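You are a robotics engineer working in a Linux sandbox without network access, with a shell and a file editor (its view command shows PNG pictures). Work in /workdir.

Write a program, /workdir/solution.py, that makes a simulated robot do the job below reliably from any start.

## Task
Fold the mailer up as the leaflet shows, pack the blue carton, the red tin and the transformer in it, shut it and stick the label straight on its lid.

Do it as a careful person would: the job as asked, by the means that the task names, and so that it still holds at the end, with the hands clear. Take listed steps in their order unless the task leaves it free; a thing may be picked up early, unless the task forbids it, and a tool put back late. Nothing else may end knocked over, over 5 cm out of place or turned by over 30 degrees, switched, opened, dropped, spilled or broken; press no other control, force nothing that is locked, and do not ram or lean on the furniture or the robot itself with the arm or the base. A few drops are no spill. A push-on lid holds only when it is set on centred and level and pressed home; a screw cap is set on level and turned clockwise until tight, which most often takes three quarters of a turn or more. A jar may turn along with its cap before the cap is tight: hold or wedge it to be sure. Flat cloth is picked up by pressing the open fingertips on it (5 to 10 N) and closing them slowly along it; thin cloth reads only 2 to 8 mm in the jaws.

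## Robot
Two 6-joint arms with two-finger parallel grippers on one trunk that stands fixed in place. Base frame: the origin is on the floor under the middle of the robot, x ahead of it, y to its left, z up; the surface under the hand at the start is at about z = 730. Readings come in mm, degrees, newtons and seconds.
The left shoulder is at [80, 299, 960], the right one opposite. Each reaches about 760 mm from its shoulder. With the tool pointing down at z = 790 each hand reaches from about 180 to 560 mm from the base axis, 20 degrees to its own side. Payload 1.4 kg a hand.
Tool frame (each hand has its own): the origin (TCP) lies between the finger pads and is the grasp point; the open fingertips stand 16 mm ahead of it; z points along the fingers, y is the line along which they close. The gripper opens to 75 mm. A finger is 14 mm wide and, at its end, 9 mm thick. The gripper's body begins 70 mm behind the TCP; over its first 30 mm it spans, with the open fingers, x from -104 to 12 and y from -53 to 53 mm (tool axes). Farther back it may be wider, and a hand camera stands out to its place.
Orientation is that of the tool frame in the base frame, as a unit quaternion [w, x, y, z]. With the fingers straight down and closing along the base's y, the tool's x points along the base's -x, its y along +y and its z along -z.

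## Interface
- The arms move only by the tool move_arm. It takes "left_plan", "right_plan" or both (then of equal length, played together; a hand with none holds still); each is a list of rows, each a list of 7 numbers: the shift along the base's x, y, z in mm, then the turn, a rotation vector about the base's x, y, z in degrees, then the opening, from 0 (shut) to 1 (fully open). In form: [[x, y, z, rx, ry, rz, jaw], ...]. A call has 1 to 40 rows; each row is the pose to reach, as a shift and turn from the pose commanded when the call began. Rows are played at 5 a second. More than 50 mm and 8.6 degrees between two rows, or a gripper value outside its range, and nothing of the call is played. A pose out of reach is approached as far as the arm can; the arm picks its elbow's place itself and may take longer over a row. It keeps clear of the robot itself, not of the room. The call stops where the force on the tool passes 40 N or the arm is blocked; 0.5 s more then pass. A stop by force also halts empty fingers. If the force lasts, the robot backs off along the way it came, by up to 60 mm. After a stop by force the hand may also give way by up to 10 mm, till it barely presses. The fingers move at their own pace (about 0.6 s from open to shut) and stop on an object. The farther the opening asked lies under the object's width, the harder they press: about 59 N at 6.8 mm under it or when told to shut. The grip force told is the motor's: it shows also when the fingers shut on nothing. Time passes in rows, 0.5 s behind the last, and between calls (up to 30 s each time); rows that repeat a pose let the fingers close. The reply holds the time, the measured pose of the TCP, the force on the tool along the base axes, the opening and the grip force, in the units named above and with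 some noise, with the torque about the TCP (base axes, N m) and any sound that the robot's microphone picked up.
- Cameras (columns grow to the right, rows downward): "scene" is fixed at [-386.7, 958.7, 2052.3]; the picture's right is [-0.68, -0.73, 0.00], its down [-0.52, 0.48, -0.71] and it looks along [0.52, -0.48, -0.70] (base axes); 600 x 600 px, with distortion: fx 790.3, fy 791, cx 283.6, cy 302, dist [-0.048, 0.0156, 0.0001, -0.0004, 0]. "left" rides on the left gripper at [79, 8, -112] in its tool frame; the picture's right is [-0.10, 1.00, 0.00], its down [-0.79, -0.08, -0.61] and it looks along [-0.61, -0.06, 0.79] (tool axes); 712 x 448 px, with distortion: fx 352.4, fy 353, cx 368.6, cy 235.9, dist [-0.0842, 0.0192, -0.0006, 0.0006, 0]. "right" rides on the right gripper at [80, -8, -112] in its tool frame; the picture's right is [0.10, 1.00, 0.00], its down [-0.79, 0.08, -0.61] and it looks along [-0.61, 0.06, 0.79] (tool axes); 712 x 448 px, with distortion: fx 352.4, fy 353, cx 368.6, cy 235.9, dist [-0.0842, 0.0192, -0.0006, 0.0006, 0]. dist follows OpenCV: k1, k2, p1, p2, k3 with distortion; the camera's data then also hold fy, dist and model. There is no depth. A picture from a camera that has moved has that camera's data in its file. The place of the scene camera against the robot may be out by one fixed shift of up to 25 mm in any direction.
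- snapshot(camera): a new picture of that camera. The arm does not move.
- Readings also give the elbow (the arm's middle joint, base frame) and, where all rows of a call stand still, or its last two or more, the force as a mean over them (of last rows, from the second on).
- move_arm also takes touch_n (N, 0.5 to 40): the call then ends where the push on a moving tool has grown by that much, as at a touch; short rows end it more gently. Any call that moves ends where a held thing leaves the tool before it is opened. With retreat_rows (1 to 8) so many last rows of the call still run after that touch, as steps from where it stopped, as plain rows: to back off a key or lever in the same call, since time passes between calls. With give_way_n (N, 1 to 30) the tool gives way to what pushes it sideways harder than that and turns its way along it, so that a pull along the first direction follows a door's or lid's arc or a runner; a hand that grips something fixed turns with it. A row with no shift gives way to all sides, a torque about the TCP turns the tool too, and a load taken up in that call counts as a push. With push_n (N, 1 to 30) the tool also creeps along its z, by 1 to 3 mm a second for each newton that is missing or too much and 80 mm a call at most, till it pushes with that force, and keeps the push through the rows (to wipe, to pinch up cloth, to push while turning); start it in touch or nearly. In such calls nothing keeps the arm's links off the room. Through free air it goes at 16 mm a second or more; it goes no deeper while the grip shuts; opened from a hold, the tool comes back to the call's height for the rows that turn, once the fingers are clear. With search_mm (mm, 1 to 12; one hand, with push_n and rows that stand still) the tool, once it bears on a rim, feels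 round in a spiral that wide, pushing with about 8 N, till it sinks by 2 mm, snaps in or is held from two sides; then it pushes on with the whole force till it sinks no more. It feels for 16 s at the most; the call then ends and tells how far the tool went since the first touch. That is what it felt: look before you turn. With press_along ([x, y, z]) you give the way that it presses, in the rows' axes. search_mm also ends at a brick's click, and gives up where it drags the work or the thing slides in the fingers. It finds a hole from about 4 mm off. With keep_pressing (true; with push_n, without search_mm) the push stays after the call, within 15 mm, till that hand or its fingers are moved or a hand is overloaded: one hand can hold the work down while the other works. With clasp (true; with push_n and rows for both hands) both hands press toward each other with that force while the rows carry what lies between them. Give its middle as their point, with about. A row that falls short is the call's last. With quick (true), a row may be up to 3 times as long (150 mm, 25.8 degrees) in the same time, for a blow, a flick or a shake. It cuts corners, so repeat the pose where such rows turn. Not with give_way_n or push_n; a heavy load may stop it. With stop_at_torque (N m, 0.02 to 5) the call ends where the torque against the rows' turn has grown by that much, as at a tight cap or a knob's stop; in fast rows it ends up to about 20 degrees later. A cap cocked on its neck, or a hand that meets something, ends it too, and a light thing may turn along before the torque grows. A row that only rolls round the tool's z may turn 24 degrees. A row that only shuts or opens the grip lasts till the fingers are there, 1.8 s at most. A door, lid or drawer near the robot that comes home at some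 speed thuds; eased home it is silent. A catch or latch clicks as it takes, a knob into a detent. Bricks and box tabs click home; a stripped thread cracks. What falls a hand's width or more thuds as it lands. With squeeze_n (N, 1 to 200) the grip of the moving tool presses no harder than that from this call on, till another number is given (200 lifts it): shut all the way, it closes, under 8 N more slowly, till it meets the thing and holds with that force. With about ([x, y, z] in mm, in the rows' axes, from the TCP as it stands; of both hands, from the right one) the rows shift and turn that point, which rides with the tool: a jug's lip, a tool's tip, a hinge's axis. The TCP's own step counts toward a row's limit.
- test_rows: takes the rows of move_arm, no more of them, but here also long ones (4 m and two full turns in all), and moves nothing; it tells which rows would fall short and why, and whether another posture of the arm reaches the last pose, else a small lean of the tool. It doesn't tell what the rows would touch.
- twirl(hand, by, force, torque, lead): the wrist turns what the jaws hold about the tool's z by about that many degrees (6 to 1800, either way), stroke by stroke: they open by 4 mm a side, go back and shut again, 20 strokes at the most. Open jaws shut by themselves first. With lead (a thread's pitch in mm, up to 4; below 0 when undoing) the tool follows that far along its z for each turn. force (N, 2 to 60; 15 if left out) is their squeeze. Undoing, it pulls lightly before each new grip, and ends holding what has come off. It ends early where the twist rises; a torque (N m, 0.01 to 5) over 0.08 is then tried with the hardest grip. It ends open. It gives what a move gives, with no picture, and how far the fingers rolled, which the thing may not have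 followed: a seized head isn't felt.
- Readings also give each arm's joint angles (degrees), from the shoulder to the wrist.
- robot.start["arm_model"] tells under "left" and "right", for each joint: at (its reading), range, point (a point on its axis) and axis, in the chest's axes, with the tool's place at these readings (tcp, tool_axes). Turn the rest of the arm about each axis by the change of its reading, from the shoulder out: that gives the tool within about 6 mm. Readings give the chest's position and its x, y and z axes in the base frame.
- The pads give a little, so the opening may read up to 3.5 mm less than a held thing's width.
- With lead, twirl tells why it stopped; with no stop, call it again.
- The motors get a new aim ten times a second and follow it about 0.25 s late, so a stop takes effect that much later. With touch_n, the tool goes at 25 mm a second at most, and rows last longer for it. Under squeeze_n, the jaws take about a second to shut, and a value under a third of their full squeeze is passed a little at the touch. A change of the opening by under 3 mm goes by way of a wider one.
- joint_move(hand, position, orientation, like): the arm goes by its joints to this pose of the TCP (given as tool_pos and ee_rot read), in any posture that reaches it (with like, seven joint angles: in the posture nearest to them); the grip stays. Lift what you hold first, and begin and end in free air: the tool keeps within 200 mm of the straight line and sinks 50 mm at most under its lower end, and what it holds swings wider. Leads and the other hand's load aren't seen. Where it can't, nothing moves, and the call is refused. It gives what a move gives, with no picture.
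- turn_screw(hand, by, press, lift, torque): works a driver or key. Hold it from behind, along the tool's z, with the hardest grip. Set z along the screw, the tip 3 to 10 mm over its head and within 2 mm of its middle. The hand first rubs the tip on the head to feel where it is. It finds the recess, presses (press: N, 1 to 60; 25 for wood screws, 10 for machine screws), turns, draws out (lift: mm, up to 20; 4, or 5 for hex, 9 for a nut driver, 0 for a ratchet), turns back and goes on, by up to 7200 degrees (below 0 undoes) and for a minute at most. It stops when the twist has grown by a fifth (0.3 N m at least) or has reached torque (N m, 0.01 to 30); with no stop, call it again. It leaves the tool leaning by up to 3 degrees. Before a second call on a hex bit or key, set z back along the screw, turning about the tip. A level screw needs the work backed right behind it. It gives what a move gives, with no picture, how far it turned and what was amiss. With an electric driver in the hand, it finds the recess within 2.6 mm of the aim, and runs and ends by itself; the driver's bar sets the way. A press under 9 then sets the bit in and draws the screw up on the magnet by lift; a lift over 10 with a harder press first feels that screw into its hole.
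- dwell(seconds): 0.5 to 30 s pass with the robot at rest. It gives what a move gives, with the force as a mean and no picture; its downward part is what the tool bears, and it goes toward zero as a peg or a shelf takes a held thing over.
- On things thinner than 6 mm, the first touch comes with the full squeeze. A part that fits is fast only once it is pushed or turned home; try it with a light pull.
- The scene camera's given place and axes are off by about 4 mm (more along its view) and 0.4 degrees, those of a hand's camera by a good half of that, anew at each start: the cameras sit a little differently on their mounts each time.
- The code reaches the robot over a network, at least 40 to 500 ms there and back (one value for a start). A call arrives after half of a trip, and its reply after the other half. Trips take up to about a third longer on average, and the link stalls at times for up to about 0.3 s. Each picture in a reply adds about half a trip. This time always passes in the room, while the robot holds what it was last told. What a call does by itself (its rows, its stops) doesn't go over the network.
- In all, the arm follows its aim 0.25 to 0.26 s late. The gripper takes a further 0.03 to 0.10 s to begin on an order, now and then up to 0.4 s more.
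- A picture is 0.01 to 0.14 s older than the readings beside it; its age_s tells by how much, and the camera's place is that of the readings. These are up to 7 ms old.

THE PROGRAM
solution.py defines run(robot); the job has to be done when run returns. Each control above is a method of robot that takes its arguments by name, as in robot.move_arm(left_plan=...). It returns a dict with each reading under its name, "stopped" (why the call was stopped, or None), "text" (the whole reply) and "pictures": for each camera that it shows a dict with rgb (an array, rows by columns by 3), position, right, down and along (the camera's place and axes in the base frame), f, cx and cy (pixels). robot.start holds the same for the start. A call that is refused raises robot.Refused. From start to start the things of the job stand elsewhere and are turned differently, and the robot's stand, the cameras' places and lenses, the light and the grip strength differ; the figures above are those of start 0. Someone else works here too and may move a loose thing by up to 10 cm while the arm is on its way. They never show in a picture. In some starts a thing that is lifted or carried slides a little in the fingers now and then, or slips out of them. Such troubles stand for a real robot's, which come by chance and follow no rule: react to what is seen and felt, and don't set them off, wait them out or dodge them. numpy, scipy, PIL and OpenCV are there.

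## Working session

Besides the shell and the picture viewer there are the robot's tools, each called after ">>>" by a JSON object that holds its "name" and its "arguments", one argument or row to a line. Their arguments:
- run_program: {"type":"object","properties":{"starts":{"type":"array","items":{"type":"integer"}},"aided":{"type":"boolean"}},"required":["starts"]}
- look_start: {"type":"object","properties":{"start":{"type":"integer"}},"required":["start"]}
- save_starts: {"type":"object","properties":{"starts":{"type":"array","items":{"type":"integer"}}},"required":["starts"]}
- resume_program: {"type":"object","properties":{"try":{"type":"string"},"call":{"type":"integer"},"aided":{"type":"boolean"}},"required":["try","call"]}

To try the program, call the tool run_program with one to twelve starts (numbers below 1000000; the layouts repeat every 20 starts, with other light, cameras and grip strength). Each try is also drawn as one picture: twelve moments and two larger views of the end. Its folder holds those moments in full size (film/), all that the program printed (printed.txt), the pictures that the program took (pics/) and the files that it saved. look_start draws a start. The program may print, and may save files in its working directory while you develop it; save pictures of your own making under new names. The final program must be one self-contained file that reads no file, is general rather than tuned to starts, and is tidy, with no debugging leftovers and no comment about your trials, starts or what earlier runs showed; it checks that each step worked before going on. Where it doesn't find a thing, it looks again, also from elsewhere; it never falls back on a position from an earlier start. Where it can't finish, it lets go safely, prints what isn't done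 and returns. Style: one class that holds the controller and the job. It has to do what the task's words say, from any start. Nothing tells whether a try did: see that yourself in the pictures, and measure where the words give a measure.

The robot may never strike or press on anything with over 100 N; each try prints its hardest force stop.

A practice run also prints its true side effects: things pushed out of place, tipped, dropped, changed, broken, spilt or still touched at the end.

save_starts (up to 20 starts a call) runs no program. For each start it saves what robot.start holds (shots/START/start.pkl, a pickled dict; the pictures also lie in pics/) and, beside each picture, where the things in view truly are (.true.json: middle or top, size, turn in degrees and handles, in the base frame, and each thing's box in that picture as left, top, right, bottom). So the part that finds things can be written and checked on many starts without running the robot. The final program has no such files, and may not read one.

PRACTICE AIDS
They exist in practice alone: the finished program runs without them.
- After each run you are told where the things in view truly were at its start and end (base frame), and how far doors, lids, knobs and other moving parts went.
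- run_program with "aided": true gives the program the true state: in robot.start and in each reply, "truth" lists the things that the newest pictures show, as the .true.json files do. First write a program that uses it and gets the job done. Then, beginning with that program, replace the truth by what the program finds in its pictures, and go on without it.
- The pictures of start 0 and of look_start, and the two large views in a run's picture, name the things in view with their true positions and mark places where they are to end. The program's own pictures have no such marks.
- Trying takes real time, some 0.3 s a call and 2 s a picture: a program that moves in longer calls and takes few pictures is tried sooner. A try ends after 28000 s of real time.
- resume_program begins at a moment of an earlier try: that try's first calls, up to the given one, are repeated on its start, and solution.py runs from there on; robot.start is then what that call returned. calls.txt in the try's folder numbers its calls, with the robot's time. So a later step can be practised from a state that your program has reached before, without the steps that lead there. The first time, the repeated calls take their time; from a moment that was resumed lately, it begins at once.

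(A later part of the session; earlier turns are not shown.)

>>> {"name": "run_program", "arguments": {
  "starts": [0,3,5,6,9,13],
  "aided": true
}}

```text
start 0: the program ran to its end; ended at 117 s after 55 calls; force stops 0; side effects: spares box front is still touched; spares box back is still touched; picture: runs/089_start0/film.png
truly, at the start (base frame, mm): mailer middle [377.0, 174.0, 742.0], turned -91.0 degrees; blue carton middle [608.0, 436.0, 752.0], turned -58.0 degrees; mailer inside top [381.0, 174.0, 744.0], turned -91.0 degrees; red tin middle [494.0, 436.0, 751.0], turned -180.0 degrees; transformer middle [636.0, 305.0, 752.0], turned -98.0 degrees; label middle [542.0, -103.0, 816.0], turned -91.0 degrees; mailer left front ear middle [292.0, 291.0, 742.0], turned to -0.0 degrees (shut 90.0, open 0.0); mailer right front ear middle [289.0, 59.0, 742.0], turned to -0.0 degrees (shut 90.0, open 0.0); mailer right wall top middle [375.0, 19.0, 742.0], turned to -0.0 degrees (shut 90.0, open 0.0); mailer left outer wall middle [379.0, 296.0, 742.0], turned to 0.0 degrees (shut 90.0, open 0.0); mailer right inner wall middle [375.0, -13.0, 742.0], turned to -0.0 degrees (shut 90.0, open 0.0); mailer front wall middle [290.0, 175.0, 742.0], turned to 0.0 degrees (shut 90.0, open 0.0); mailer right outer wall middle [376.0, 51.0, 742.0], turned to 0.0 degrees (shut 90.0, open 0.0); mailer left wall top middle [379.0, 329.0, 742.0], turned to -0.0 degrees (shut 90.0, open 0.0); mailer left inner wall middle [379.0, 361.0, 742.0], turned to -0.0 degrees (shut 90.0, open 0.0); mailer left back ear middle [465.0, 289.0, 742.0], turned to 0.0 degrees (shut 90.0, open 0.0)
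truly, at the end (base frame, mm): mailer middle [384.0, 173.0, 764.0], turned -90.0 degrees; blue carton middle [608.0, 436.0, 752.0], turned -58.0 degrees; mailer inside top [388.0, 173.0, 764.0], turned -90.0 degrees; red tin middle [494.0, 436.0, 751.0], turned -180.0 degrees; transformer middle [636.0, 305.0, 752.0], turned -98.0 degrees; label middle [542.0, -103.0, 816.0], turned -91.0 degrees; mailer front wall middle [303.0, 174.0, 798.0], turned to 5.8 degrees (shut 90.0, open 0.0); mailer left back ear middle [468.0, 288.0, 743.0], turned to 0.6 degrees (shut 90.0, open 0.0); mailer back wall middle [468.0, 172.0, 743.0], turned to 20.9 degrees (shut 90.0, open 0.0); packing board middle [447.0, 173.0, 735.0], turned -91.0 degrees; mailer left lid wing middle [556.0, 275.0, 743.0], turned to 0.7 degrees (shut 90.0, open 0.0); mailer left front ear middle [305.0, 290.0, 797.0], turned to -0.0 degrees (shut 90.0, open 0.0); mailer left outer wall middle [385.0, 296.0, 765.0], turned to 2.7 degrees (shut 90.0, open 0.0); mailer lid middle [554.0, 172.0, 743.0], turned to 0.2 degrees (shut 90.0, open 0.0); mailer left wall top middle [386.0, 328.0, 766.0], turned to -0.0 degrees (shut 90.0, open 0.0); mailer left inner wall middle [387.0, 360.0, 768.0], turned to -0.0 degrees (shut 90.0, open 0.0)
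truly, parts that move: mailer left front ear turns from 90 (shut) to 0 (open) degrees: -0 at the start, -0 to -0 on the way, -0 at the end; mailer right front ear turns from 90 (shut) to 0 (open) degrees: -0 at the start, -0 to -0 on the way, -0 at the end; mailer right wall top turns from 90 (shut) to 0 (open) degrees: -0 at the start, -0 to -0 on the way, -0 at the end; mailer left outer wall turns from 90 (shut) to 0 (open) degrees: 0 at the start, 0 to 2.7 on the way, 2.7 at the end; mailer right inner wall turns from 90 (shut) to 0 (open) degrees: -0 at the start, -0 to -0 on the way, -0 at the end; mailer front wall turns from 90 (shut) to 0 (open) degrees: 0 at the start, 0 to 5.8 on the way, 5.8 at the end; mailer right outer wall turns from 90 (shut) to 0 (open) degrees: 0 at the start, 0 to 0 on the way, 0 at the end; mailer left wall top turns from 90 (shut) to 0 (open) degrees: -0 at the start, -0 to -0 on the way, -0 at the end

start 3: the program ran to its end; ended at 244 s after 95 calls; force stops 0; side effects: spares box is still touched; picture: runs/089_start3/film.png
truly, at the start (base frame, mm): mailer middle [422.0, 54.0, 742.0], turned -89.0 degrees; blue carton middle [658.0, 344.0, 752.0], turned -112.0 degrees; mailer inside top [426.0, 54.0, 744.0], turned -89.0 degrees; red tin middle [689.0, 246.0, 751.0], turned 155.0 degrees; transformer middle [472.0, 356.0, 752.0], turned 133.0 degrees; label middle [595.0, -218.0, 816.0], turned -89.0 degrees; mailer left front ear middle [333.0, 169.0, 742.0], turned to -0.0 degrees (shut 90.0, open 0.0); mailer left inner wall middle [419.0, 241.0, 742.0], turned to -0.0 degrees (shut 90.0, open 0.0); mailer left wall top middle [419.0, 209.0, 742.0], turned to -0.0 degrees (shut 90.0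, open 0.0); mailer left outer wall middle [420.0, 177.0, 742.0], turned to 0.0 degrees (shut 90.0, open 0.0); mailer front wall middle [334.0, 53.0, 742.0], turned to 0.0 degrees (shut 90.0, open 0.0); mailer left back ear middle [507.0, 172.0, 742.0], turned to 0.0 degrees (shut 90.0, open 0.0); mailer right inner wall middle [425.0, -132.0, 742.0], turned to -0.0 degrees (shut 90.0, open 0.0); mailer right wall top middle [425.0, -100.0, 742.0], turned to -0.0 degrees (shut 90.0, open 0.0); packing board middle [492.0, 56.0, 735.0], turned -89.0 degrees; mailer back wall middle [510.0, 56.0, 742.0], turned to -0.0 degrees (shut 90.0, open 0.0)
truly, at the end (base frame, mm): mailer middle [422.0, 56.0, 742.0], turned -90.0 degrees; blue carton middle [658.0, 344.0, 752.0], turned -112.0 degrees; mailer inside top [426.0, 56.0, 744.0], turned -90.0 degrees; transformer middle [472.0, 356.0, 752.0], turned 133.0 degrees; label middle [595.0, -218.0, 816.0], turned -89.0 degrees; mailer front wall middle [359.0, 56.0, 771.0], turned to 81.9 degrees (shut 90.0, open 0.0); mailer left front ear middle [358.0, 172.0, 770.0], turned to -0.9 degrees (shut 90.0, open 0.0); mailer left outer wall middle [422.0, 179.0, 742.0], turned to 0.0 degrees (shut 90.0, open 0.0); mailer back wall middle [494.0, 57.0, 769.0], turned to 64.8 degrees (shut 90.0, open 0.0); packing board middle [492.0, 56.0, 735.0], turned -89.0 degrees; mailer left wall top middle [422.0, 211.0, 743.0], turned to 1.0 degrees (shut 90.0, open 0.0); mailer left back ear middle [493.0, 173.0, 767.0], turned to -1.4 degrees (shut 90.0, open 0.0); mailer right front ear middle [386.0, -32.0, 774.0], turned to 93.1 degrees (shut 90.0, open 0.0); mailer left inner wall middle [421.0, 243.0, 743.0], turned to -0.0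 degrees (shut 90.0, open 0.0); mailer right back ear middle [470.0, -34.0, 779.0], turned to 88.4 degrees (shut 90.0, open 0.0); mailer right outer wall middle [423.0, -66.0, 743.0], turned to 0.1 degrees (shut 90.0, open 0.0)
truly, parts that move: mailer left front ear turns from 90 (shut) to 0 (open) degrees: -0 at the start, -12 to -0 on the way, -0.9 at the end; mailer left inner wall turns from 90 (shut) to 0 (open) degrees: -0 at the start, -0 to -0 on the way, -0 at the end; mailer left wall top turns from 90 (shut) to 0 (open) degrees: -0 at the start, -0 to 1.1 on the way, 1 at the end; mailer left outer wall turns from 90 (shut) to 0 (open) degrees: 0 at the start, -0.9 to 2 on the way, 0 at the end; mailer front wall turns from 90 (shut) to 0 (open) degrees: 0 at the start, 0 to 142 on the way, 81.9 at the end; mailer left back ear turns from 90 (shut) to 0 (open) degrees: 0 at the start, -1.4 to 1.3 on the way, -1.4 at the end; mailer right inner wall turns from 90 (shut) to 0 (open) degrees: -0 at the start, -0 to -0 on the way, 0 at the end; mailer right wall top turns from 90 (shut) to 0 (open) degrees: -0 at the start, -0 to -0 on the way, 0 at the end

start 5: the program ran to its end; ended at 92 s after 42 calls; force stops 0; side effects: spares box back is still touched; picture: runs/089_start5/film.png
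truly, at the start (base frame, mm): mailer middle [324.0, 165.0, 742.0], turned -90.0 degrees; blue carton middle [616.0, 507.0, 751.0], turned 129.0 degrees; mailer inside top [328.0, 165.0, 744.0], turned -90.0 degrees; red tin middle [530.0, 402.0, 751.0], turned -77.0 degrees; transformer middle [606.0, 383.0, 752.0], turned -91.0 degrees; label middle [492.0, -110.0, 816.0], turned -90.0 degrees; mailer right front ear middle [237.0, 49.0, 742.0], turned to -0.0 degrees (shut 90.0, open 0.0); mailer right outer wall middle [324.0, 42.0, 742.0], turned to 0.0 degrees (shut 90.0, open 0.0); mailer right wall top middle [324.0, 10.0, 742.0], turned to -0.0 degrees (shut 90.0, open 0.0); mailer right inner wall middle [324.0, -22.0, 742.0], turned to -0.0 degrees (shut 90.0, open 0.0); mailer right back ear middle [411.0, 49.0, 742.0], turned to 0.0 degrees (shut 90.0, open 0.0); mailer front wall middle [236.0, 165.0, 742.0], turned to 0.0 degrees (shut 90.0, open 0.0); mailer left inner wall middle [324.0, 352.0, 742.0], turned to -0.0 degrees (shut 90.0, open 0.0); mailer left wall top middle [324.0, 320.0, 742.0], turned to -0.0 degrees (shut 90.0, open 0.0); mailer left outer wall middle [324.0, 287.0, 742.0], turned to 0.0 degrees (shut 90.0, open 0.0); packing board middle [394.0, 165.0, 735.0], turned -90.0 degrees
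truly, at the end (base frame, mm): mailer middle [324.0, 165.0, 743.0], turned -90.0 degrees; mailer inside top [328.0, 165.0, 744.0], turned -90.0 degrees; red tin middle [530.0, 402.0, 751.0], turned -77.0 degrees; transformer middle [606.0, 383.0, 752.0], turned -91.0 degrees; label middle [492.0, -110.0, 816.0], turned -90.0 degrees; mailer left back ear middle [411.0, 281.0, 743.0], turned to 0.1 degrees (shut 90.0, open 0.0); mailer front wall middle [236.0, 165.0, 743.0], turned to -0.0 degrees (shut 90.0, open 0.0); mailer back wall middle [412.0, 165.0, 742.0], turned to -0.0 degrees (shut 90.0, open 0.0); packing board middle [394.0, 165.0, 735.0], turned -90.0 degrees; mailer left lid wing middle [500.0, 268.0, 743.0], turned to 0.1 degrees (shut 90.0, open 0.0); mailer left outer wall middle [324.0, 287.0, 743.0], turned to 0.0 degrees (shut 90.0, open 0.0); mailer left front ear middle [237.0, 281.0, 743.0], turned to -0.0 degrees (shut 90.0, open 0.0); mailer lid middle [498.0, 165.0, 742.0], turned to 0.1 degrees (shut 90.0, open 0.0); mailer left wall top middle [324.0, 319.0, 743.0], turned to -0.0 degrees (shut 90.0, open 0.0); mailer left inner wall middle [324.0, 351.0, 743.0], turned to -0.0 degrees (shut 90.0, open 0.0); mailer right front ear middle [237.0, 49.0, 743.0], turned to -0.0 degrees (shut 90.0, open 0.0)
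truly, parts that move: mailer right front ear turns from 90 (shut) to 0 (open) degrees: -0 at the start, -0 to -0 on the way, -0 at the end; mailer right outer wall turns from 90 (shut) to 0 (open) degrees: 0 at the start, 0 to 0 on the way, -0 at the end; mailer right wall top turns from 90 (shut) to 0 (open) degrees: -0 at the start, -0 to -0 on the way, -0 at the end; mailer right inner wall turns from 90 (shut) to 0 (open) degrees: -0 at the start, -0 to -0 on the way, -0 at the end; mailer right back ear turns from 90 (shut) to 0 (open) degrees: 0 at the start, 0 to 0 on the way, 0 at the end; mailer front wall turns from 90 (shut) to 0 (open) degrees: 0 at the start, 0 to 0 on the way, -0 at the end; mailer left inner wall turns from 90 (shut) to 0 (open) degrees: -0 at the start, -0 to -0 on the way, -0 at the end; mailer left wall top turns from 90 (shut) to 0 (open) degrees: -0 at the start, -0 to -0 on the way, -0 at the end

start 6: the program ran to its end; ended at 148 s after 66 calls; force stops 1, the hardest at 51 N; side effects: packing board is still touched; spares box front is still touched; picture: runs/089_start6/film.png
truly, at the start (base frame, mm): mailer middle [316.0, 61.0, 742.0], turned -90.0 degrees; blue carton middle [512.0, 385.0, 752.0], turned -6.0 degrees; mailer inside top [320.0, 61.0, 744.0], turned -90.0 degrees; red tin middle [590.0, 329.0, 751.0], turned -90.0 degrees; transformer middle [587.0, 255.0, 752.0], turned -58.0 degrees; label middle [486.0, -213.0, 816.0], turned -90.0 degrees; mailer right front ear middle [230.0, -56.0, 742.0], turned to -0.0 degrees (shut 90.0, open 0.0); mailer left inner wall middle [315.0, 247.0, 742.0], turned to 0.0 degrees (shut 90.0, open 0.0); mailer right outer wall middle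 [317.0, -62.0, 742.0], turned to 0.0 degrees (shut 90.0, open 0.0); mailer right wall top middle [317.0, -94.0, 742.0], turned to -0.0 degrees (shut 90.0, open 0.0); mailer left wall top middle [315.0, 215.0, 742.0], turned to -0.0 degrees (shut 90.0, open 0.0); mailer right inner wall middle [317.0, -126.0, 742.0], turned to -0.0 degrees (shut 90.0, open 0.0); mailer left outer wall middle [315.0, 183.0, 742.0], turned to -0.0 degrees (shut 90.0, open 0.0); mailer front wall middle [228.0, 60.0, 742.0], turned to 0.0 degrees (shut 90.0, open 0.0); mailer left front ear middle [229.0, 176.0, 742.0], turned to -0.0 degrees (shut 90.0, open 0.0); mailer right back ear middle [403.0, -55.0, 742.0], turned to 0.0 degrees (shut 90.0, open 0.0)
truly, at the end (base frame, mm): mailer middle [319.0, 64.0, 743.0], turned -90.0 degrees; blue carton middle [512.0, 385.0, 752.0], turned -6.0 degrees; mailer inside top [323.0, 64.0, 744.0], turned -90.0 degrees; red tin middle [590.0, 329.0, 751.0], turned -90.0 degrees; transformer middle [587.0, 255.0, 752.0], turned -58.0 degrees; label middle [486.0, -213.0, 816.0], turned -90.0 degrees; mailer front wall middle [259.0, 64.0, 771.0], turned to 87.7 degrees (shut 90.0, open 0.0); mailer left back ear middle [399.0, 181.0, 759.0], turned to 0.1 degrees (shut 90.0, open 0.0); mailer left lid wing middle [470.0, 168.0, 813.0], turned to 0.7 degrees (shut 90.0, open 0.0); mailer left front ear middle [256.0, 180.0, 770.0], turned to -4.9 degrees (shut 90.0, open 0.0); mailer left inner wall middle [317.0, 251.0, 743.0], turned to 0.0 degrees (shut 90.0, open 0.0); mailer left wall top middle [318.0, 219.0, 743.0], turned to 0.0 degrees (shut 90.0, open 0.0); mailer right front ear middle [257.0, -52.0, 770.0], turned to -4.9 degrees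 (shut 90.0, open 0.0); mailer left outer wall middle [318.0, 187.0, 743.0], turned to 0.0 degrees (shut 90.0, open 0.0); packing board middle [386.0, 61.0, 735.0], turned -90.0 degrees; mailer back wall middle [401.0, 65.0, 760.0], turned to 37.1 degrees (shut 90.0, open 0.0)
truly, parts that move: mailer right front ear turns from 90 (shut) to 0 (open) degrees: -0 at the start, -17.2 to -0 on the way, -4.9 at the end; mailer left inner wall turns from 90 (shut) to 0 (open) degrees: 0 at the start, 0 to 0 on the way, 0 at the end; mailer right outer wall turns from 90 (shut) to 0 (open) degrees: 0 at the start, 0 to 1 on the way, 0.2 at the end; mailer right wall top turns from 90 (shut) to 0 (open) degrees: -0 at the start, -0 to -0 on the way, -0 at the end; mailer left wall top turns from 90 (shut) to 0 (open) degrees: -0 at the start, -0 to -0 on the way, 0 at the end; mailer right inner wall turns from 90 (shut) to 0 (open) degrees: -0 at the start, -0 to -0 on the way, -0 at the end; mailer left outer wall turns from 90 (shut) to 0 (open) degrees: -0 at the start, -0 to 3.3 on the way, 0 at the end; mailer front wall turns from 90 (shut) to 0 (open) degrees: 0 at the start, 0 to 144.1 on the way, 87.7 at the end

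start 9: the program ran to its end; ended at 237 s after 94 calls; force stops 0; side effects: spares box is still touched; picture: runs/089_start9/film.png
truly, at the start (base frame, mm): mailer middle [324.0, 65.0, 742.0], turned -90.0 degrees; blue carton middle [545.0, 303.0, 752.0], turned 91.0 degrees; mailer inside top [328.0, 65.0, 744.0], turned -90.0 degrees; red tin middle [370.0, 329.0, 751.0], turned -144.0 degrees; transformer middle [545.0, 369.0, 752.0], turned 177.0 degrees; label middle [492.0, -210.0, 816.0], turned -90.0 degrees; mailer right front ear middle [237.0, -51.0, 742.0], turned to -0.0 degrees (shut 90.0, open 0.0); mailer right outer wall middle [324.0, -58.0, 742.0], turned to 0.0 degrees (shut 90.0, open 0.0); mailer right wall top middle [324.0, -90.0, 742.0], turned to -0.0 degrees (shut 90.0, open 0.0); mailer right inner wall middle [324.0, -122.0, 742.0], turned to -0.0 degrees (shut 90.0, open 0.0); mailer left inner wall middle [324.0, 252.0, 742.0], turned to -0.0 degrees (shut 90.0, open 0.0); mailer front wall middle [236.0, 65.0, 742.0], turned to 0.0 degrees (shut 90.0, open 0.0); mailer left wall top middle [324.0, 220.0, 742.0], turned to -0.0 degrees (shut 90.0, open 0.0); mailer right back ear middle [411.0, -51.0, 742.0], turned to 0.0 degrees (shut 90.0, open 0.0); mailer left outer wall middle [324.0, 187.0, 742.0], turned to 0.0 degrees (shut 90.0, open 0.0); packing board middle [394.0, 65.0, 735.0], turned -90.0 degrees
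truly, at the end (base frame, mm): mailer middle [341.0, 63.0, 742.0], turned -89.0 degrees; mailer inside top [345.0, 63.0, 744.0], turned -89.0 degrees; red tin middle [370.0, 329.0, 751.0], turned -144.0 degrees; label middle [492.0, -210.0, 816.0], turned -90.0 degrees; mailer front wall middle [278.0, 62.0, 771.0], turned to 82.4 degrees (shut 90.0, open 0.0); mailer left front ear middle [273.0, 178.0, 770.0], turned to -5.1 degrees (shut 90.0, open 0.0); mailer left outer wall middle [338.0, 186.0, 742.0], turned to 0.0 degrees (shut 90.0, open 0.0); packing board middle [394.0, 65.0, 735.0], turned -90.0 degrees; mailer back wall middle [410.0, 65.0, 770.0], turned to 68.5 degrees (shut 90.0, open 0.0); mailer left wall top middle [337.0, 218.0, 743.0], turned to 1.1 degrees (shut 90.0, open 0.0); mailer left back ear middle [408.0, 181.0, 768.0], turned to -1.3 degrees (shut 90.0, open 0.0); mailer right front ear middle [306.0, -26.0, 773.0], turned to 93.1 degrees (shut 90.0, open 0.0); mailer left inner wall middle [336.0, 250.0, 743.0], turned to -0.0 degrees (shut 90.0, open 0.0); mailer right back ear middle [388.0, -24.0, 778.0], turned to 92.1 degrees (shut 90.0, open 0.0); mailer lid middle [442.0, 66.0, 850.0], turned to 0.4 degrees (shut 90.0, open 0.0); mailer left lid wing middle [439.0, 169.0, 851.0], turned to 0.4 degrees (shut 90.0, open 0.0)
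truly, parts that move: mailer right front ear turns from 90 (shut) to 0 (open) degrees: -0 at the start, -17.3 to 162.6 on the way, 93.1 at the end; mailer right outer wall turns from 90 (shut) to 0 (open) degrees: 0 at the start, 0 to 0.2 on the way, 0.1 at the end; mailer right wall top turns from 90 (shut) to 0 (open) degrees: -0 at the start, -0 to -0 on the way, -0 at the end; mailer right inner wall turns from 90 (shut) to 0 (open) degrees: -0 at the start, -0 to -0 on the way, -0 at the end; mailer left inner wall turns from 90 (shut) to 0 (open) degrees: -0 at the start, -0 to -0 on the way, -0 at the end; mailer front wall turns from 90 (shut) to 0 (open) degrees: 0 at the start, 0 to 144.2 on the way, 82.4 at the end; mailer left wall top turns from 90 (shut) to 0 (open) degrees: -0 at the start, -0 to 1.6 on the way, 1.1 at the end; mailer right back ear turns from 90 (shut) to 0 (open) degrees: 0 at the start, -0.9 to 161.7 on the way, 92.1 at the end

start 13: the program ran to its end; ended at 252 s after 96 calls; force stops 0; side effects: spares box is still touched; picture: runs/089_start13/film.png
truly, at the start (base frame, mm): mailer middle [374.0, 115.0, 742.0], turned -90.0 degrees; blue carton middle [670.0, 416.0, 749.0], turned -171.0 degrees; mailer inside top [378.0, 115.0, 744.0], turned -90.0 degrees; red tin middle [514.0, 347.0, 751.0], turned 151.0 degrees; transformer middle [449.0, 460.0, 752.0], turned 171.0 degrees; label middle [542.0, -160.0, 816.0], turned -90.0 degrees; mailer right front ear middle [287.0, -1.0, 742.0], turned to -0.0 degrees (shut 90.0, open 0.0); mailer right outer wall middle [374.0, -8.0, 742.0], turned to 0.0 degrees (shut 90.0, open 0.0); mailer right wall top middle [374.0, -40.0, 742.0], turned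 to -0.0 degrees (shut 90.0, open 0.0); mailer front wall middle [286.0, 115.0, 742.0], turned to 0.0 degrees (shut 90.0, open 0.0); mailer right inner wall middle [374.0, -72.0, 742.0], turned to -0.0 degrees (shut 90.0, open 0.0); mailer right back ear middle [461.0, -1.0, 742.0], turned to 0.0 degrees (shut 90.0, open 0.0); mailer left front ear middle [287.0, 231.0, 742.0], turned to -0.0 degrees (shut 90.0, open 0.0); mailer left wall top middle [374.0, 270.0, 742.0], turned to -0.0 degrees (shut 90.0, open 0.0); mailer left inner wall middle [374.0, 302.0, 742.0], turned to -0.0 degrees (shut 90.0, open 0.0); packing board middle [444.0, 115.0, 735.0], turned -90.0 degrees
truly, at the end (base frame, mm): mailer middle [373.0, 117.0, 742.0], turned -89.0 degrees; blue carton middle [671.0, 416.0, 749.0], turned -172.0 degrees; mailer inside top [377.0, 117.0, 744.0], turned -89.0 degrees; red tin middle [514.0, 345.0, 751.0], turned 151.0 degrees; transformer middle [449.0, 460.0, 752.0], turned 171.0 degrees; label middle [542.0, -160.0, 816.0], turned -90.0 degrees; mailer front wall middle [310.0, 116.0, 771.0], turned to 81.1 degrees (shut 90.0, open 0.0); mailer left front ear middle [308.0, 232.0, 770.0], turned to -0.9 degrees (shut 90.0, open 0.0); mailer left outer wall middle [371.0, 240.0, 743.0], turned to 0.1 degrees (shut 90.0, open 0.0); mailer back wall middle [444.0, 118.0, 769.0], turned to 65.7 degrees (shut 90.0, open 0.0); mailer left wall top middle [371.0, 272.0, 743.0], turned to 0.9 degrees (shut 90.0, open 0.0); packing board middle [444.0, 115.0, 735.0], turned -90.0 degrees; mailer left back ear middle [442.0, 234.0, 767.0], turned to -1.3 degrees (shut 90.0, open 0.0); mailer right front ear middle [337.0, 29.0, 774.0], turned to 94.0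 degrees (shut 90.0, open 0.0); mailer left inner wall middle [370.0, 304.0, 743.0], turned to 0.0 degrees (shut 90.0, open 0.0); mailer right back ear middle [421.0, 28.0, 779.0], turned to 89.9 degrees (shut 90.0, open 0.0)
truly, parts that move: mailer right front ear turns from 90 (shut) to 0 (open) degrees: -0 at the start, -11.3 to 164 on the way, 94 at the end; mailer right outer wall turns from 90 (shut) to 0 (open) degrees: 0 at the start, 0 to 0.3 on the way, 0.2 at the end; mailer right wall top turns from 90 (shut) to 0 (open) degrees: -0 at the start, -0 to -0 on the way, 0 at the end; mailer front wall turns from 90 (shut) to 0 (open) degrees: 0 at the start, 0 to 141.7 on the way, 81.1 at the end; mailer right inner wall turns from 90 (shut) to 0 (open) degrees: -0 at the start, -0 to -0 on the way, 0 at the end; mailer right back ear turns from 90 (shut) to 0 (open) degrees: 0 at the start, -0.3 to 157.3 on the way, 89.9 at the end; mailer left front ear turns from 90 (shut) to 0 (open) degrees: -0 at the start, -11.3 to -0 on the way, -0.9 at the end; mailer left wall top turns from 90 (shut) to 0 (open) degrees: -0 at the start, -0 to 1 on the way, 0.9 at the end
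```

```bash
cd /workdir; for n in 0 5 6 9; do echo "=== $n"; cut -c1-170 runs/089_start$n/log.txt; done; for n in 3 13; do echo == $n; tail -12 runs/089_start$n/log.txt | cut -c1-200; done
```

```text
=== 0
== step 0 finding the mailer call 0 clock 0 real 0
#1 calibrate:3 M(377,174,742) y-1 t0 l e(-0,-1,1) F(-3,-1,-1) w74.9 r e(-1,-1,0) F(-1,-1,-1) w74.8
  fit 14 [0.8 0.7 0.5 0.5 1.  0.9 0.7 0.6 0.6 0.5 0.5 0.5 0.4 0.5] [-1.1 -0.4 -2.7] [-0.5  0.5 -4.1]
  calibrated [385.2 176.6  -0.9] offs [8.2 2.6 0.1]
== step 1 the front wall call 32 clock 72 real 97
#33 hold_down:8 M(377,174,743) y-1 t0 l e(-1,-0,1) F(2,1,19) w0.0
   ! #34 right SHORT: row 30 (row 30: the arm would meet the other arm; short by 11.0 mm and 1.0 degrees)
#35 lift_floor:12 r e(-2,-1,-1) F(0,-1,1) w74.8
#36 feel_board:2 r e(-2,-1,0) F(-1,-3,2) w74.8
#37 feel_board:2 r e(-3,-0,2) F(2,2,0) w74.8
#38 feel_board:2 r e(-3,-0,4) F(0,-1,-2) w74.8
#39 feel_board:2 r e(-2,-1,4) F(1,3,-2) w74.8
#40 feel_board:3 r e(-1,0,-3) F(-3,-7,7) w74.8
#41 lift_floor:15 M(379,173,756) y-1 t13 F=4.6 B=13 oL=1.8 r e(-4,2,4) F(-4,4,-0) w74.8
#42 lift_floor:16 M(378,173,743) y-1 t0 F=1.1 B=0.3 r e(-3,0,-3) F(4,1,8) w74.7
#43 lift_floor:17 r e(-5,1,2) F(-2,5,-1) w74.8
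   ! #44 right SHORT: row 4 (row 4: the arm would meet the other arm; short by 4.0 mm and 0.0 degrees)
   ! #45 left SHORT: row 1 (row 1: the arm would meet the other arm; short by 10.0 mm and 3.0 degrees) | right SHORT: row 1 (row 1: the arm would meet the other arm; shor
   ! #46 left SHORT: row 1 (row 1: the arm would meet the other arm; short by 10.0 mm and 3.0 degrees) | right SHORT: row 1 (row 1: the arm would meet the other arm; shor
   ! #47 left SHORT: row 1 (row 1: the arm would meet the other arm; short by 11.0 mm and 3.0 degrees) | right SHORT: row 1 (row 1: the arm would meet the other arm; shor
   ! #48 left SHORT: row 1 (row 1: the arm would meet the other arm; short by 10.0 mm and 2.0 degrees) | right SHORT: row 1 (row 1: the arm would meet the other arm; shor
   ! #49 left SHORT: row 1 (row 1: the arm would meet the other arm; short by 10.0 mm and 2.0 degrees) | right SHORT: row 1 (row 1: the arm would meet the other arm; shor
   ! #50 left SHORT: row 1 (row 1: the arm would meet the other arm; short by 10.0 mm and 3.0 degrees) | right SHORT: row 1 (row 1: the arm would meet the other arm; shor
   ! #51 left SHORT: row 1 (row 1: the arm would meet the other arm; short by 10.0 mm and 3.0 degrees) | right SHORT: row 1 (row 1: the arm would meet the other arm; shor
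   ! #52 left SHORT: row 1 (row 1: the arm would meet the other arm; short by 11.0 mm and 3.0 degrees) | right SHORT: row 1 (row 1: the arm would meet the other arm; shor
#52 lift_floor:18 M(384,173,764) y0 t21 F=5.8 B=20.8 oL=2.7 r e(0,0,0) F(-4,2,-0) w74.8
FAILED Failed('a pose was out of reach') play:358 < move:297 < move:1354 < go:269 < lift_floor:859 < raise_front:868
real 160 s
=== 5
== step 0 finding the mailer call 0 clock 0 real 0
#1 calibrate:3 M(324,165,742) y0 t0 l e(-1,-0,0) F(2,1,0) w75.3 r e(-1,-0,2) F(-1,-0,-2) w75.1
  fit 16 [0.8 1.  0.6 0.6 0.6 0.8 0.6 0.7 0.8 1.  1.1 1.2 0.6 0.6 0.8 0.6] [-0.5 -0.2 -3.4] [-1.5 -0.  -3.8]
  calibrated [311.9 166.9   0.3] offs [-12.1   1.9   0.3]
== step 1 the front wall call 36 clock 75 real 104
#37 hold_down:8 M(324,165,743) y0 t0 l e(-0,-3,1) F(0,2,19) w0.0
   ! #38 right SHORT: row 32 (row 32: the arm would meet the robot's body; short by 6.0 mm and 0.0 degrees)
#38 lift_floor:12 r e(-2,2,-7) F(1,1,1) w75.1
   ! #39 right SHORT: row 1 (row 1: the arm would meet the robot's body; short by 40.0 mm and 0.0 degrees)
#39 feel_board:2 r e(0,0,0) F(-0,-1,1) w75.1
FAILED Failed('a pose was out of reach') play:358 < move:297 < move:1354 < go:269 < settle:379 < feel_board:811
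real 126 s
=== 6
== step 0 finding the mailer call 0 clock 0 real 0
#1 calibrate:3 M(316,61,742) y0 t0 l e(1,-0,-0) F(-2,-1,-1) w75.3 r e(-1,-0,-1) F(-1,1,-2) w74.9
  fit 18 [0.9 0.9 0.5 0.6 0.6 0.7 0.7 0.8 0.8 0.6 1.  0.9 0.7 0.6 0.6 0.6 0.8 0.9] [-1.5 -0.3 -2.7] [ 0.3 -0.2 -5.5]
  calibrated [328.3  60.7   0.1] offs [12.3 -0.3  0.1]
== step 1 the front wall call 40 clock 75 real 118
#41 hold_down:8 M(316,61,743) y0 t0 l e(-1,-1,1) F(-1,2,18) w0.0
#42 lift_floor:12 M(316,60,743) y0 t0 r e(0,1,-1) F(0,-0,1) w74.9
#43 feel_board:2 r e(-0,0,-2) F(1,-0,1) w74.9
#44 feel_board:2 r e(-1,1,-1) F(-1,-1,1) w74.9
#45 feel_board:3 r e(-1,-1,-2) F(0,1,2) w74.9
#46 lift_floor:15 M(318,60,757) y1 t14 F=5 B=14.3 oL=1.1 r e(-5,-1,0) F(-5,1,-2) w74.9
   ! #47 right SHORT: row 5 (row 5: the arm would meet the robot's body; short by 5.0 mm and 0.0 degrees)
   ! #48 right SHORT: row 1 (row 1: the arm would meet the robot's body; short by 7.0 mm and 0.0 degrees)
#48 lift_floor:16 M(317,60,743) y0 t0 F=0.9 B=-0 r e(-2,-1,-6) F(1,-0,2) w74.8
#49 lift_floor:17 M(317,60,743) y0 t1 r e(-6,-1,1) F(-4,0,-2) w74.9
#50 lift_floor:18 M(369,59,803) y1 t83 F=5.8 B=82.1 eBL=-3.5 oL=3.3 r e(4,1,-1) F(-5,-2,0) w74.9
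#51 lift_floor:19 M(370,59,803) y1 t83
#52 lift_floor:20 M(343,59,790) y1 t54 F=4 B=53.2 eBL=-0.5 r e(-2,2,-0) F(-3,-3,-1) w74.9
#53 lift_floor:21 M(340,59,788) y1 t50 F=2.7 B=49.7 r e(4,2,3) F(0,-1,2) w19.7
#54 lift_floor:22 F=3.9 r e(2,2,2) F(-0,-2,1) w2.2
#55 raise_front:4 M(340,60,788) y1 t50 oL=0.7 oR=1 l e(-15,-23,24) F(3,-0,-1) w0.0
#56 raise_front:5 M(320,63,743) y0 t0 F=118 B=38.5 r e(-5,-1,-2) F(1,-2,5) w2.2
#57 raise_front:8 M(322,62,742) y-1 t0 F=141 eFL=-8.2 eFR=-8.2 r e(0,3,2) F(-5,-3,13) w15.9
#58 raise_front:9 F=144 eFL=-17.1 eFR=-17.1
#59 raise_front:10 M(324,62,742) y-1 t0 F=83.1 eFL=-4.9 eFR=-5 r e(3,2,3) F(2,2,-0) w16.3
#60 raise_front:12 M(319,64,743) y0 t0 F=88 B=37.1 r e(0,1,2) F(0,0,-0) w2.1
== step 2 the back wall call 61 clock 138 real 207
   ! #63 stopped in row 3 (left hand): the force on the tool passed its limit at 51 N (the readings are from after the stop)
#63 raise_back:2 l e(0,0,0) F(-1,4,13) w58.1
FAILED Failed('stopped in row 3 (left hand): the force on the tool passed its limit at 51 N (the readings are from after the stop); the commanded pose is now the measured
real 228 s
=== 9
== step 0 finding the mailer call 0 clock 0 real 0
#1 calibrate:3 M(324,65,742) y0 t0 l e(-1,-1,-0) F(3,0,0) w75.3 r e(-2,2,1) F(0,-0,-0) w74.5
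  fit 18 [0.7 0.9 0.4 0.7 0.5 0.5 0.6 0.5 0.7 0.8 1.2 0.8 0.4 0.5 0.5 0.5 0.6 0.6] [-1.1 -0.5 -3.3] [-1.1  0.6 -6.3]
  calibrated [329.4  64.7  -0.4] offs [ 5.4 -0.3 -0.4]
== step 1 the front wall call 40 clock 74 real 104
#41 hold_down:8 M(324,65,743) y0 t0 l e(-1,-2,1) F(2,2,18) w0.0
#42 hold_down:14 l e(-1,-2,0) F(-2,3,19) w0.0
#43 lift_floor:12 r e(-0,0,-2) F(-0,-1,2) w74.5
#44 feel_board:2 r e(1,-2,-2) F(2,-0,1) w74.5
#45 feel_board:2 r e(1,-1,-1) F(-0,-0,1) w74.5
#46 feel_board:3 r e(1,0,-2) F(-1,-4,6) w74.5
#47 lift_floor:15 M(326,64,757) y0 t14 F=4.7 B=13.7 oL=1 r e(-3,-0,2) F(-5,-1,-2) w74.5
#48 lift_floor:16 M(325,64,743) y0 t0 F=0.9 B=-0 r e(-0,0,-2) F(0,-1,6) w74.5
#49 lift_floor:17 M(325,64,743) y0 t1 r e(-5,1,1) F(-6,-0,-2) w74.5
#50 lift_floor:18 M(382,63,801) y1 t87 F=4.6 B=86.5 r e(-2,-1,-4) F(-4,-3,0) w74.5
#51 lift_floor:19
#52 lift_floor:20 M(353,63,792) y1 t57 F=1.9 B=56.5 r e(-3,-0,-2) F(-0,-0,1) w74.5
#53 lift_floor:21 M(349,62,790) y1 t53 B=52.4 r e(1,0,1) F(1,1,1) w18.7
#54 lift_floor:22 r e(-1,1,0) F(2,1,-0) w2.3
#55 raise_front:4 eFR=-5.2 l e(-0,-1,3) F(3,0,-2) w0.0
#56 raise_front:5 M(330,65,743) y0 t0 F=118 B=41 r e(-5,-2,-1) F(-1,-1,3) w2.3
#57 raise_front:8 M(330,65,742) y0 t0 F=141 eFL=-7.2 eFR=-8 oL=0 r e(2,2,-0) F(-6,-2,14) w15.6
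#58 raise_front:9 F=144 eFL=-17.2 eFR=-17.2
#59 raise_front:10 M(334,65,742) y0 t0 F=81.9 eFL=-5.1 eFR=-5.2 r e(1,0,1) F(0,0,1) w16.7
#60 raise_front:12 M(331,66,743) y0 t0 F=87.4 r e(-1,0,1) F(2,1,0) w2.1
== step 2 the back wall call 61 clock 137 real 191
#63 raise_back:2 M(330,66,743) y0 t0 B=40 l e(0,-0,0) F(2,0,-2) w60.0
#64 raise_back:4 M(327,66,743) y0 t0 F=88.6 B=80.5 l e(1,-0,0) F(2,1,0) w1.7
#65 raise_back:7 F=85.2 r e(-1,-1,0) F(-3,0,-1) w0.0
#66 raise_back:9 M(325,64,744) y-1 t1 B=120 eBL=1.3 l e(2,1,-1) F(0,0,3) w1.7
#67 raise_back:11 M(323,64,743) y-1 t0 B=134 oL=-1.1 tL=1.6 l e(1,1,-1) F(2,0,7) w13.1
#68 raise_back:12 M(322,64,742) y0 t0 eBL=-0 oL=-0
#69 raise_back:13 M(316,64,742) y3 t0 B=74 eBL=-1.3 l e(-0,2,-1) F(-2,0,0) w30.0
#70 locate:4 eBR=-0.9 l e(-0,-0,0) F(-2,-1,-2) w74.5 r e(0,1,0) F(2,0,0) w75.2
#71 look left
#72 look right
  located [321.   64.2   2.8] err [-0.4  0.4  0.2] n 316 front 85 back 73 lid 2
== step 3 the right ears call 73 clock 182 real 249
#74 hold_down:8 l e(1,-1,-1) F(-1,0,23) w0.2
#75 fold_ear:15 r e(1,1,2) F(3,0,-1) w70.0
#76 fold_ear:17 B=67.7 eBR=162 r e(-4,1,0) F(-1,-2,2) w0.0
#77 fold_ear:21 eBR=92.3 r e(1,-2,2) F(-0,1,-2) w0.0
#78 leave_floor:2 l e(-0,-0,0) F(1,-1,-2) w0.2
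#79 slide_out:5 M(317,64,743) y3 t0 F=86.6 r e(-1,1,-2) F(-0,-1,0) w2.2
#80 slide_out:8 M(335,67,742) y0 t0 F=93.1 r e(7,-1,-2) F(-4,-4,6) w2.2
#81 slide_out:9 M(341,64,742) y1 t0 F=85.3 r e(-3,-0,1) F(0,1,-2) w16.4
#82 locate:4 l e(0,0,0) F(-3,-0,-1) w74.8 r e(-0,-2,-0) F(-1,-0,-0) w75.2
#83 look left
#84 look right
  located [345.7  62.9   1.2] err [-0.7 -0.8  0.6] n 334 front 86 back 67 lid 2
== step 4 the right wall call 85 clock 216 real 291
#86 hold_down:8 M(341,63,742) y1 t0 l e(2,-1,-1) F(-1,2,25) w0.0
#87 fold_ear:15 r e(1,-0,1) F(-0,-2,3) w34.3
#88 fold_ear:17 F=83.5 eFR=163 r e(5,0,-1) F(-1,-2,1) w0.1
#89 fold_ear:21 F=82.4 eFR=93.1 r e(0,-1,2) F(0,2,-2) w0.1
#90 locate:4 r e(1,-2,1) F(0,-1,-2) w74.7
#91 look right
  located [345.9  64.1   1.1] err [-0.5  1.4  0.5] n 183 front 83 back 67 lid 2
  support 0.00 against {'right front ear': 30}
FAILED Failed('the right ears are not in') check:781 < fold_right_side:1059 < work:1385 < main:1401 < run:1389
real 320 s
== 3
  located [419.9  58.9   0.5] err [-0.1 -1.3  0.3] n 336 front 85 back 63 lid 2
== step 4 the right wall call 86 clock 223 real 319
#87 hold_down:8 l e(2,-1,-0) F(-0,1,22) w0.0
#88 fold_ear:15 r e(2,-2,0) F(-2,-1,2) w34.1
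#89 fold_ear:17 F=83 eFR=163 r e(5,-1,0) F(-2,-2,1) w0.0
#90 fold_ear:21 F=81.9 eFR=93.1 r e(-1,-1,2) F(1,2,-1) w0.0
#91 locate:4 r e(2,-1,1) F(-0,-1,-2) w74.9
#92 look right
  located [419.2  59.2   0.7] err [-0.8 -1.   0.5] n 174 front 83 back 64 lid 2
  support 0.00 against {'right front ear': 30}
FAILED Failed('the right ears are not in') check:781 < fold_right_side:1059 < work:1385 < main:1401 < run:1389
real 350 s
== 13
  located [362.7 114.8   0.8] err [-1.1 -1.  -0. ] n 362 front 84 back 65 lid 2
== step 4 the right wall call 87 clock 230 real 320
#88 hold_down:8 B=65.7 l e(4,-0,-0) F(-0,1,24) w0.0
#89 fold_ear:15 r e(2,1,1) F(-1,0,2) w34.5
#90 fold_ear:17 F=81.6 eFR=164 r e(6,0,-1) F(1,0,1) w0.1
#91 fold_ear:21 eFR=94 r e(-1,0,1) F(-0,1,-3) w0.1
#92 locate:4 r e(-0,-0,0) F(-2,-0,-1) w75.0
#93 look right
  located [361.7 113.8   1. ] err [-2.1 -1.9  0.2] n 187 front 83 back 65 lid 2
  support 0.00 against {'right front ear': 30}
FAILED Failed('the right ears are not in') check:781 < fold_right_side:1059 < work:1385 < main:1401 < run:1389
real 353 s
```

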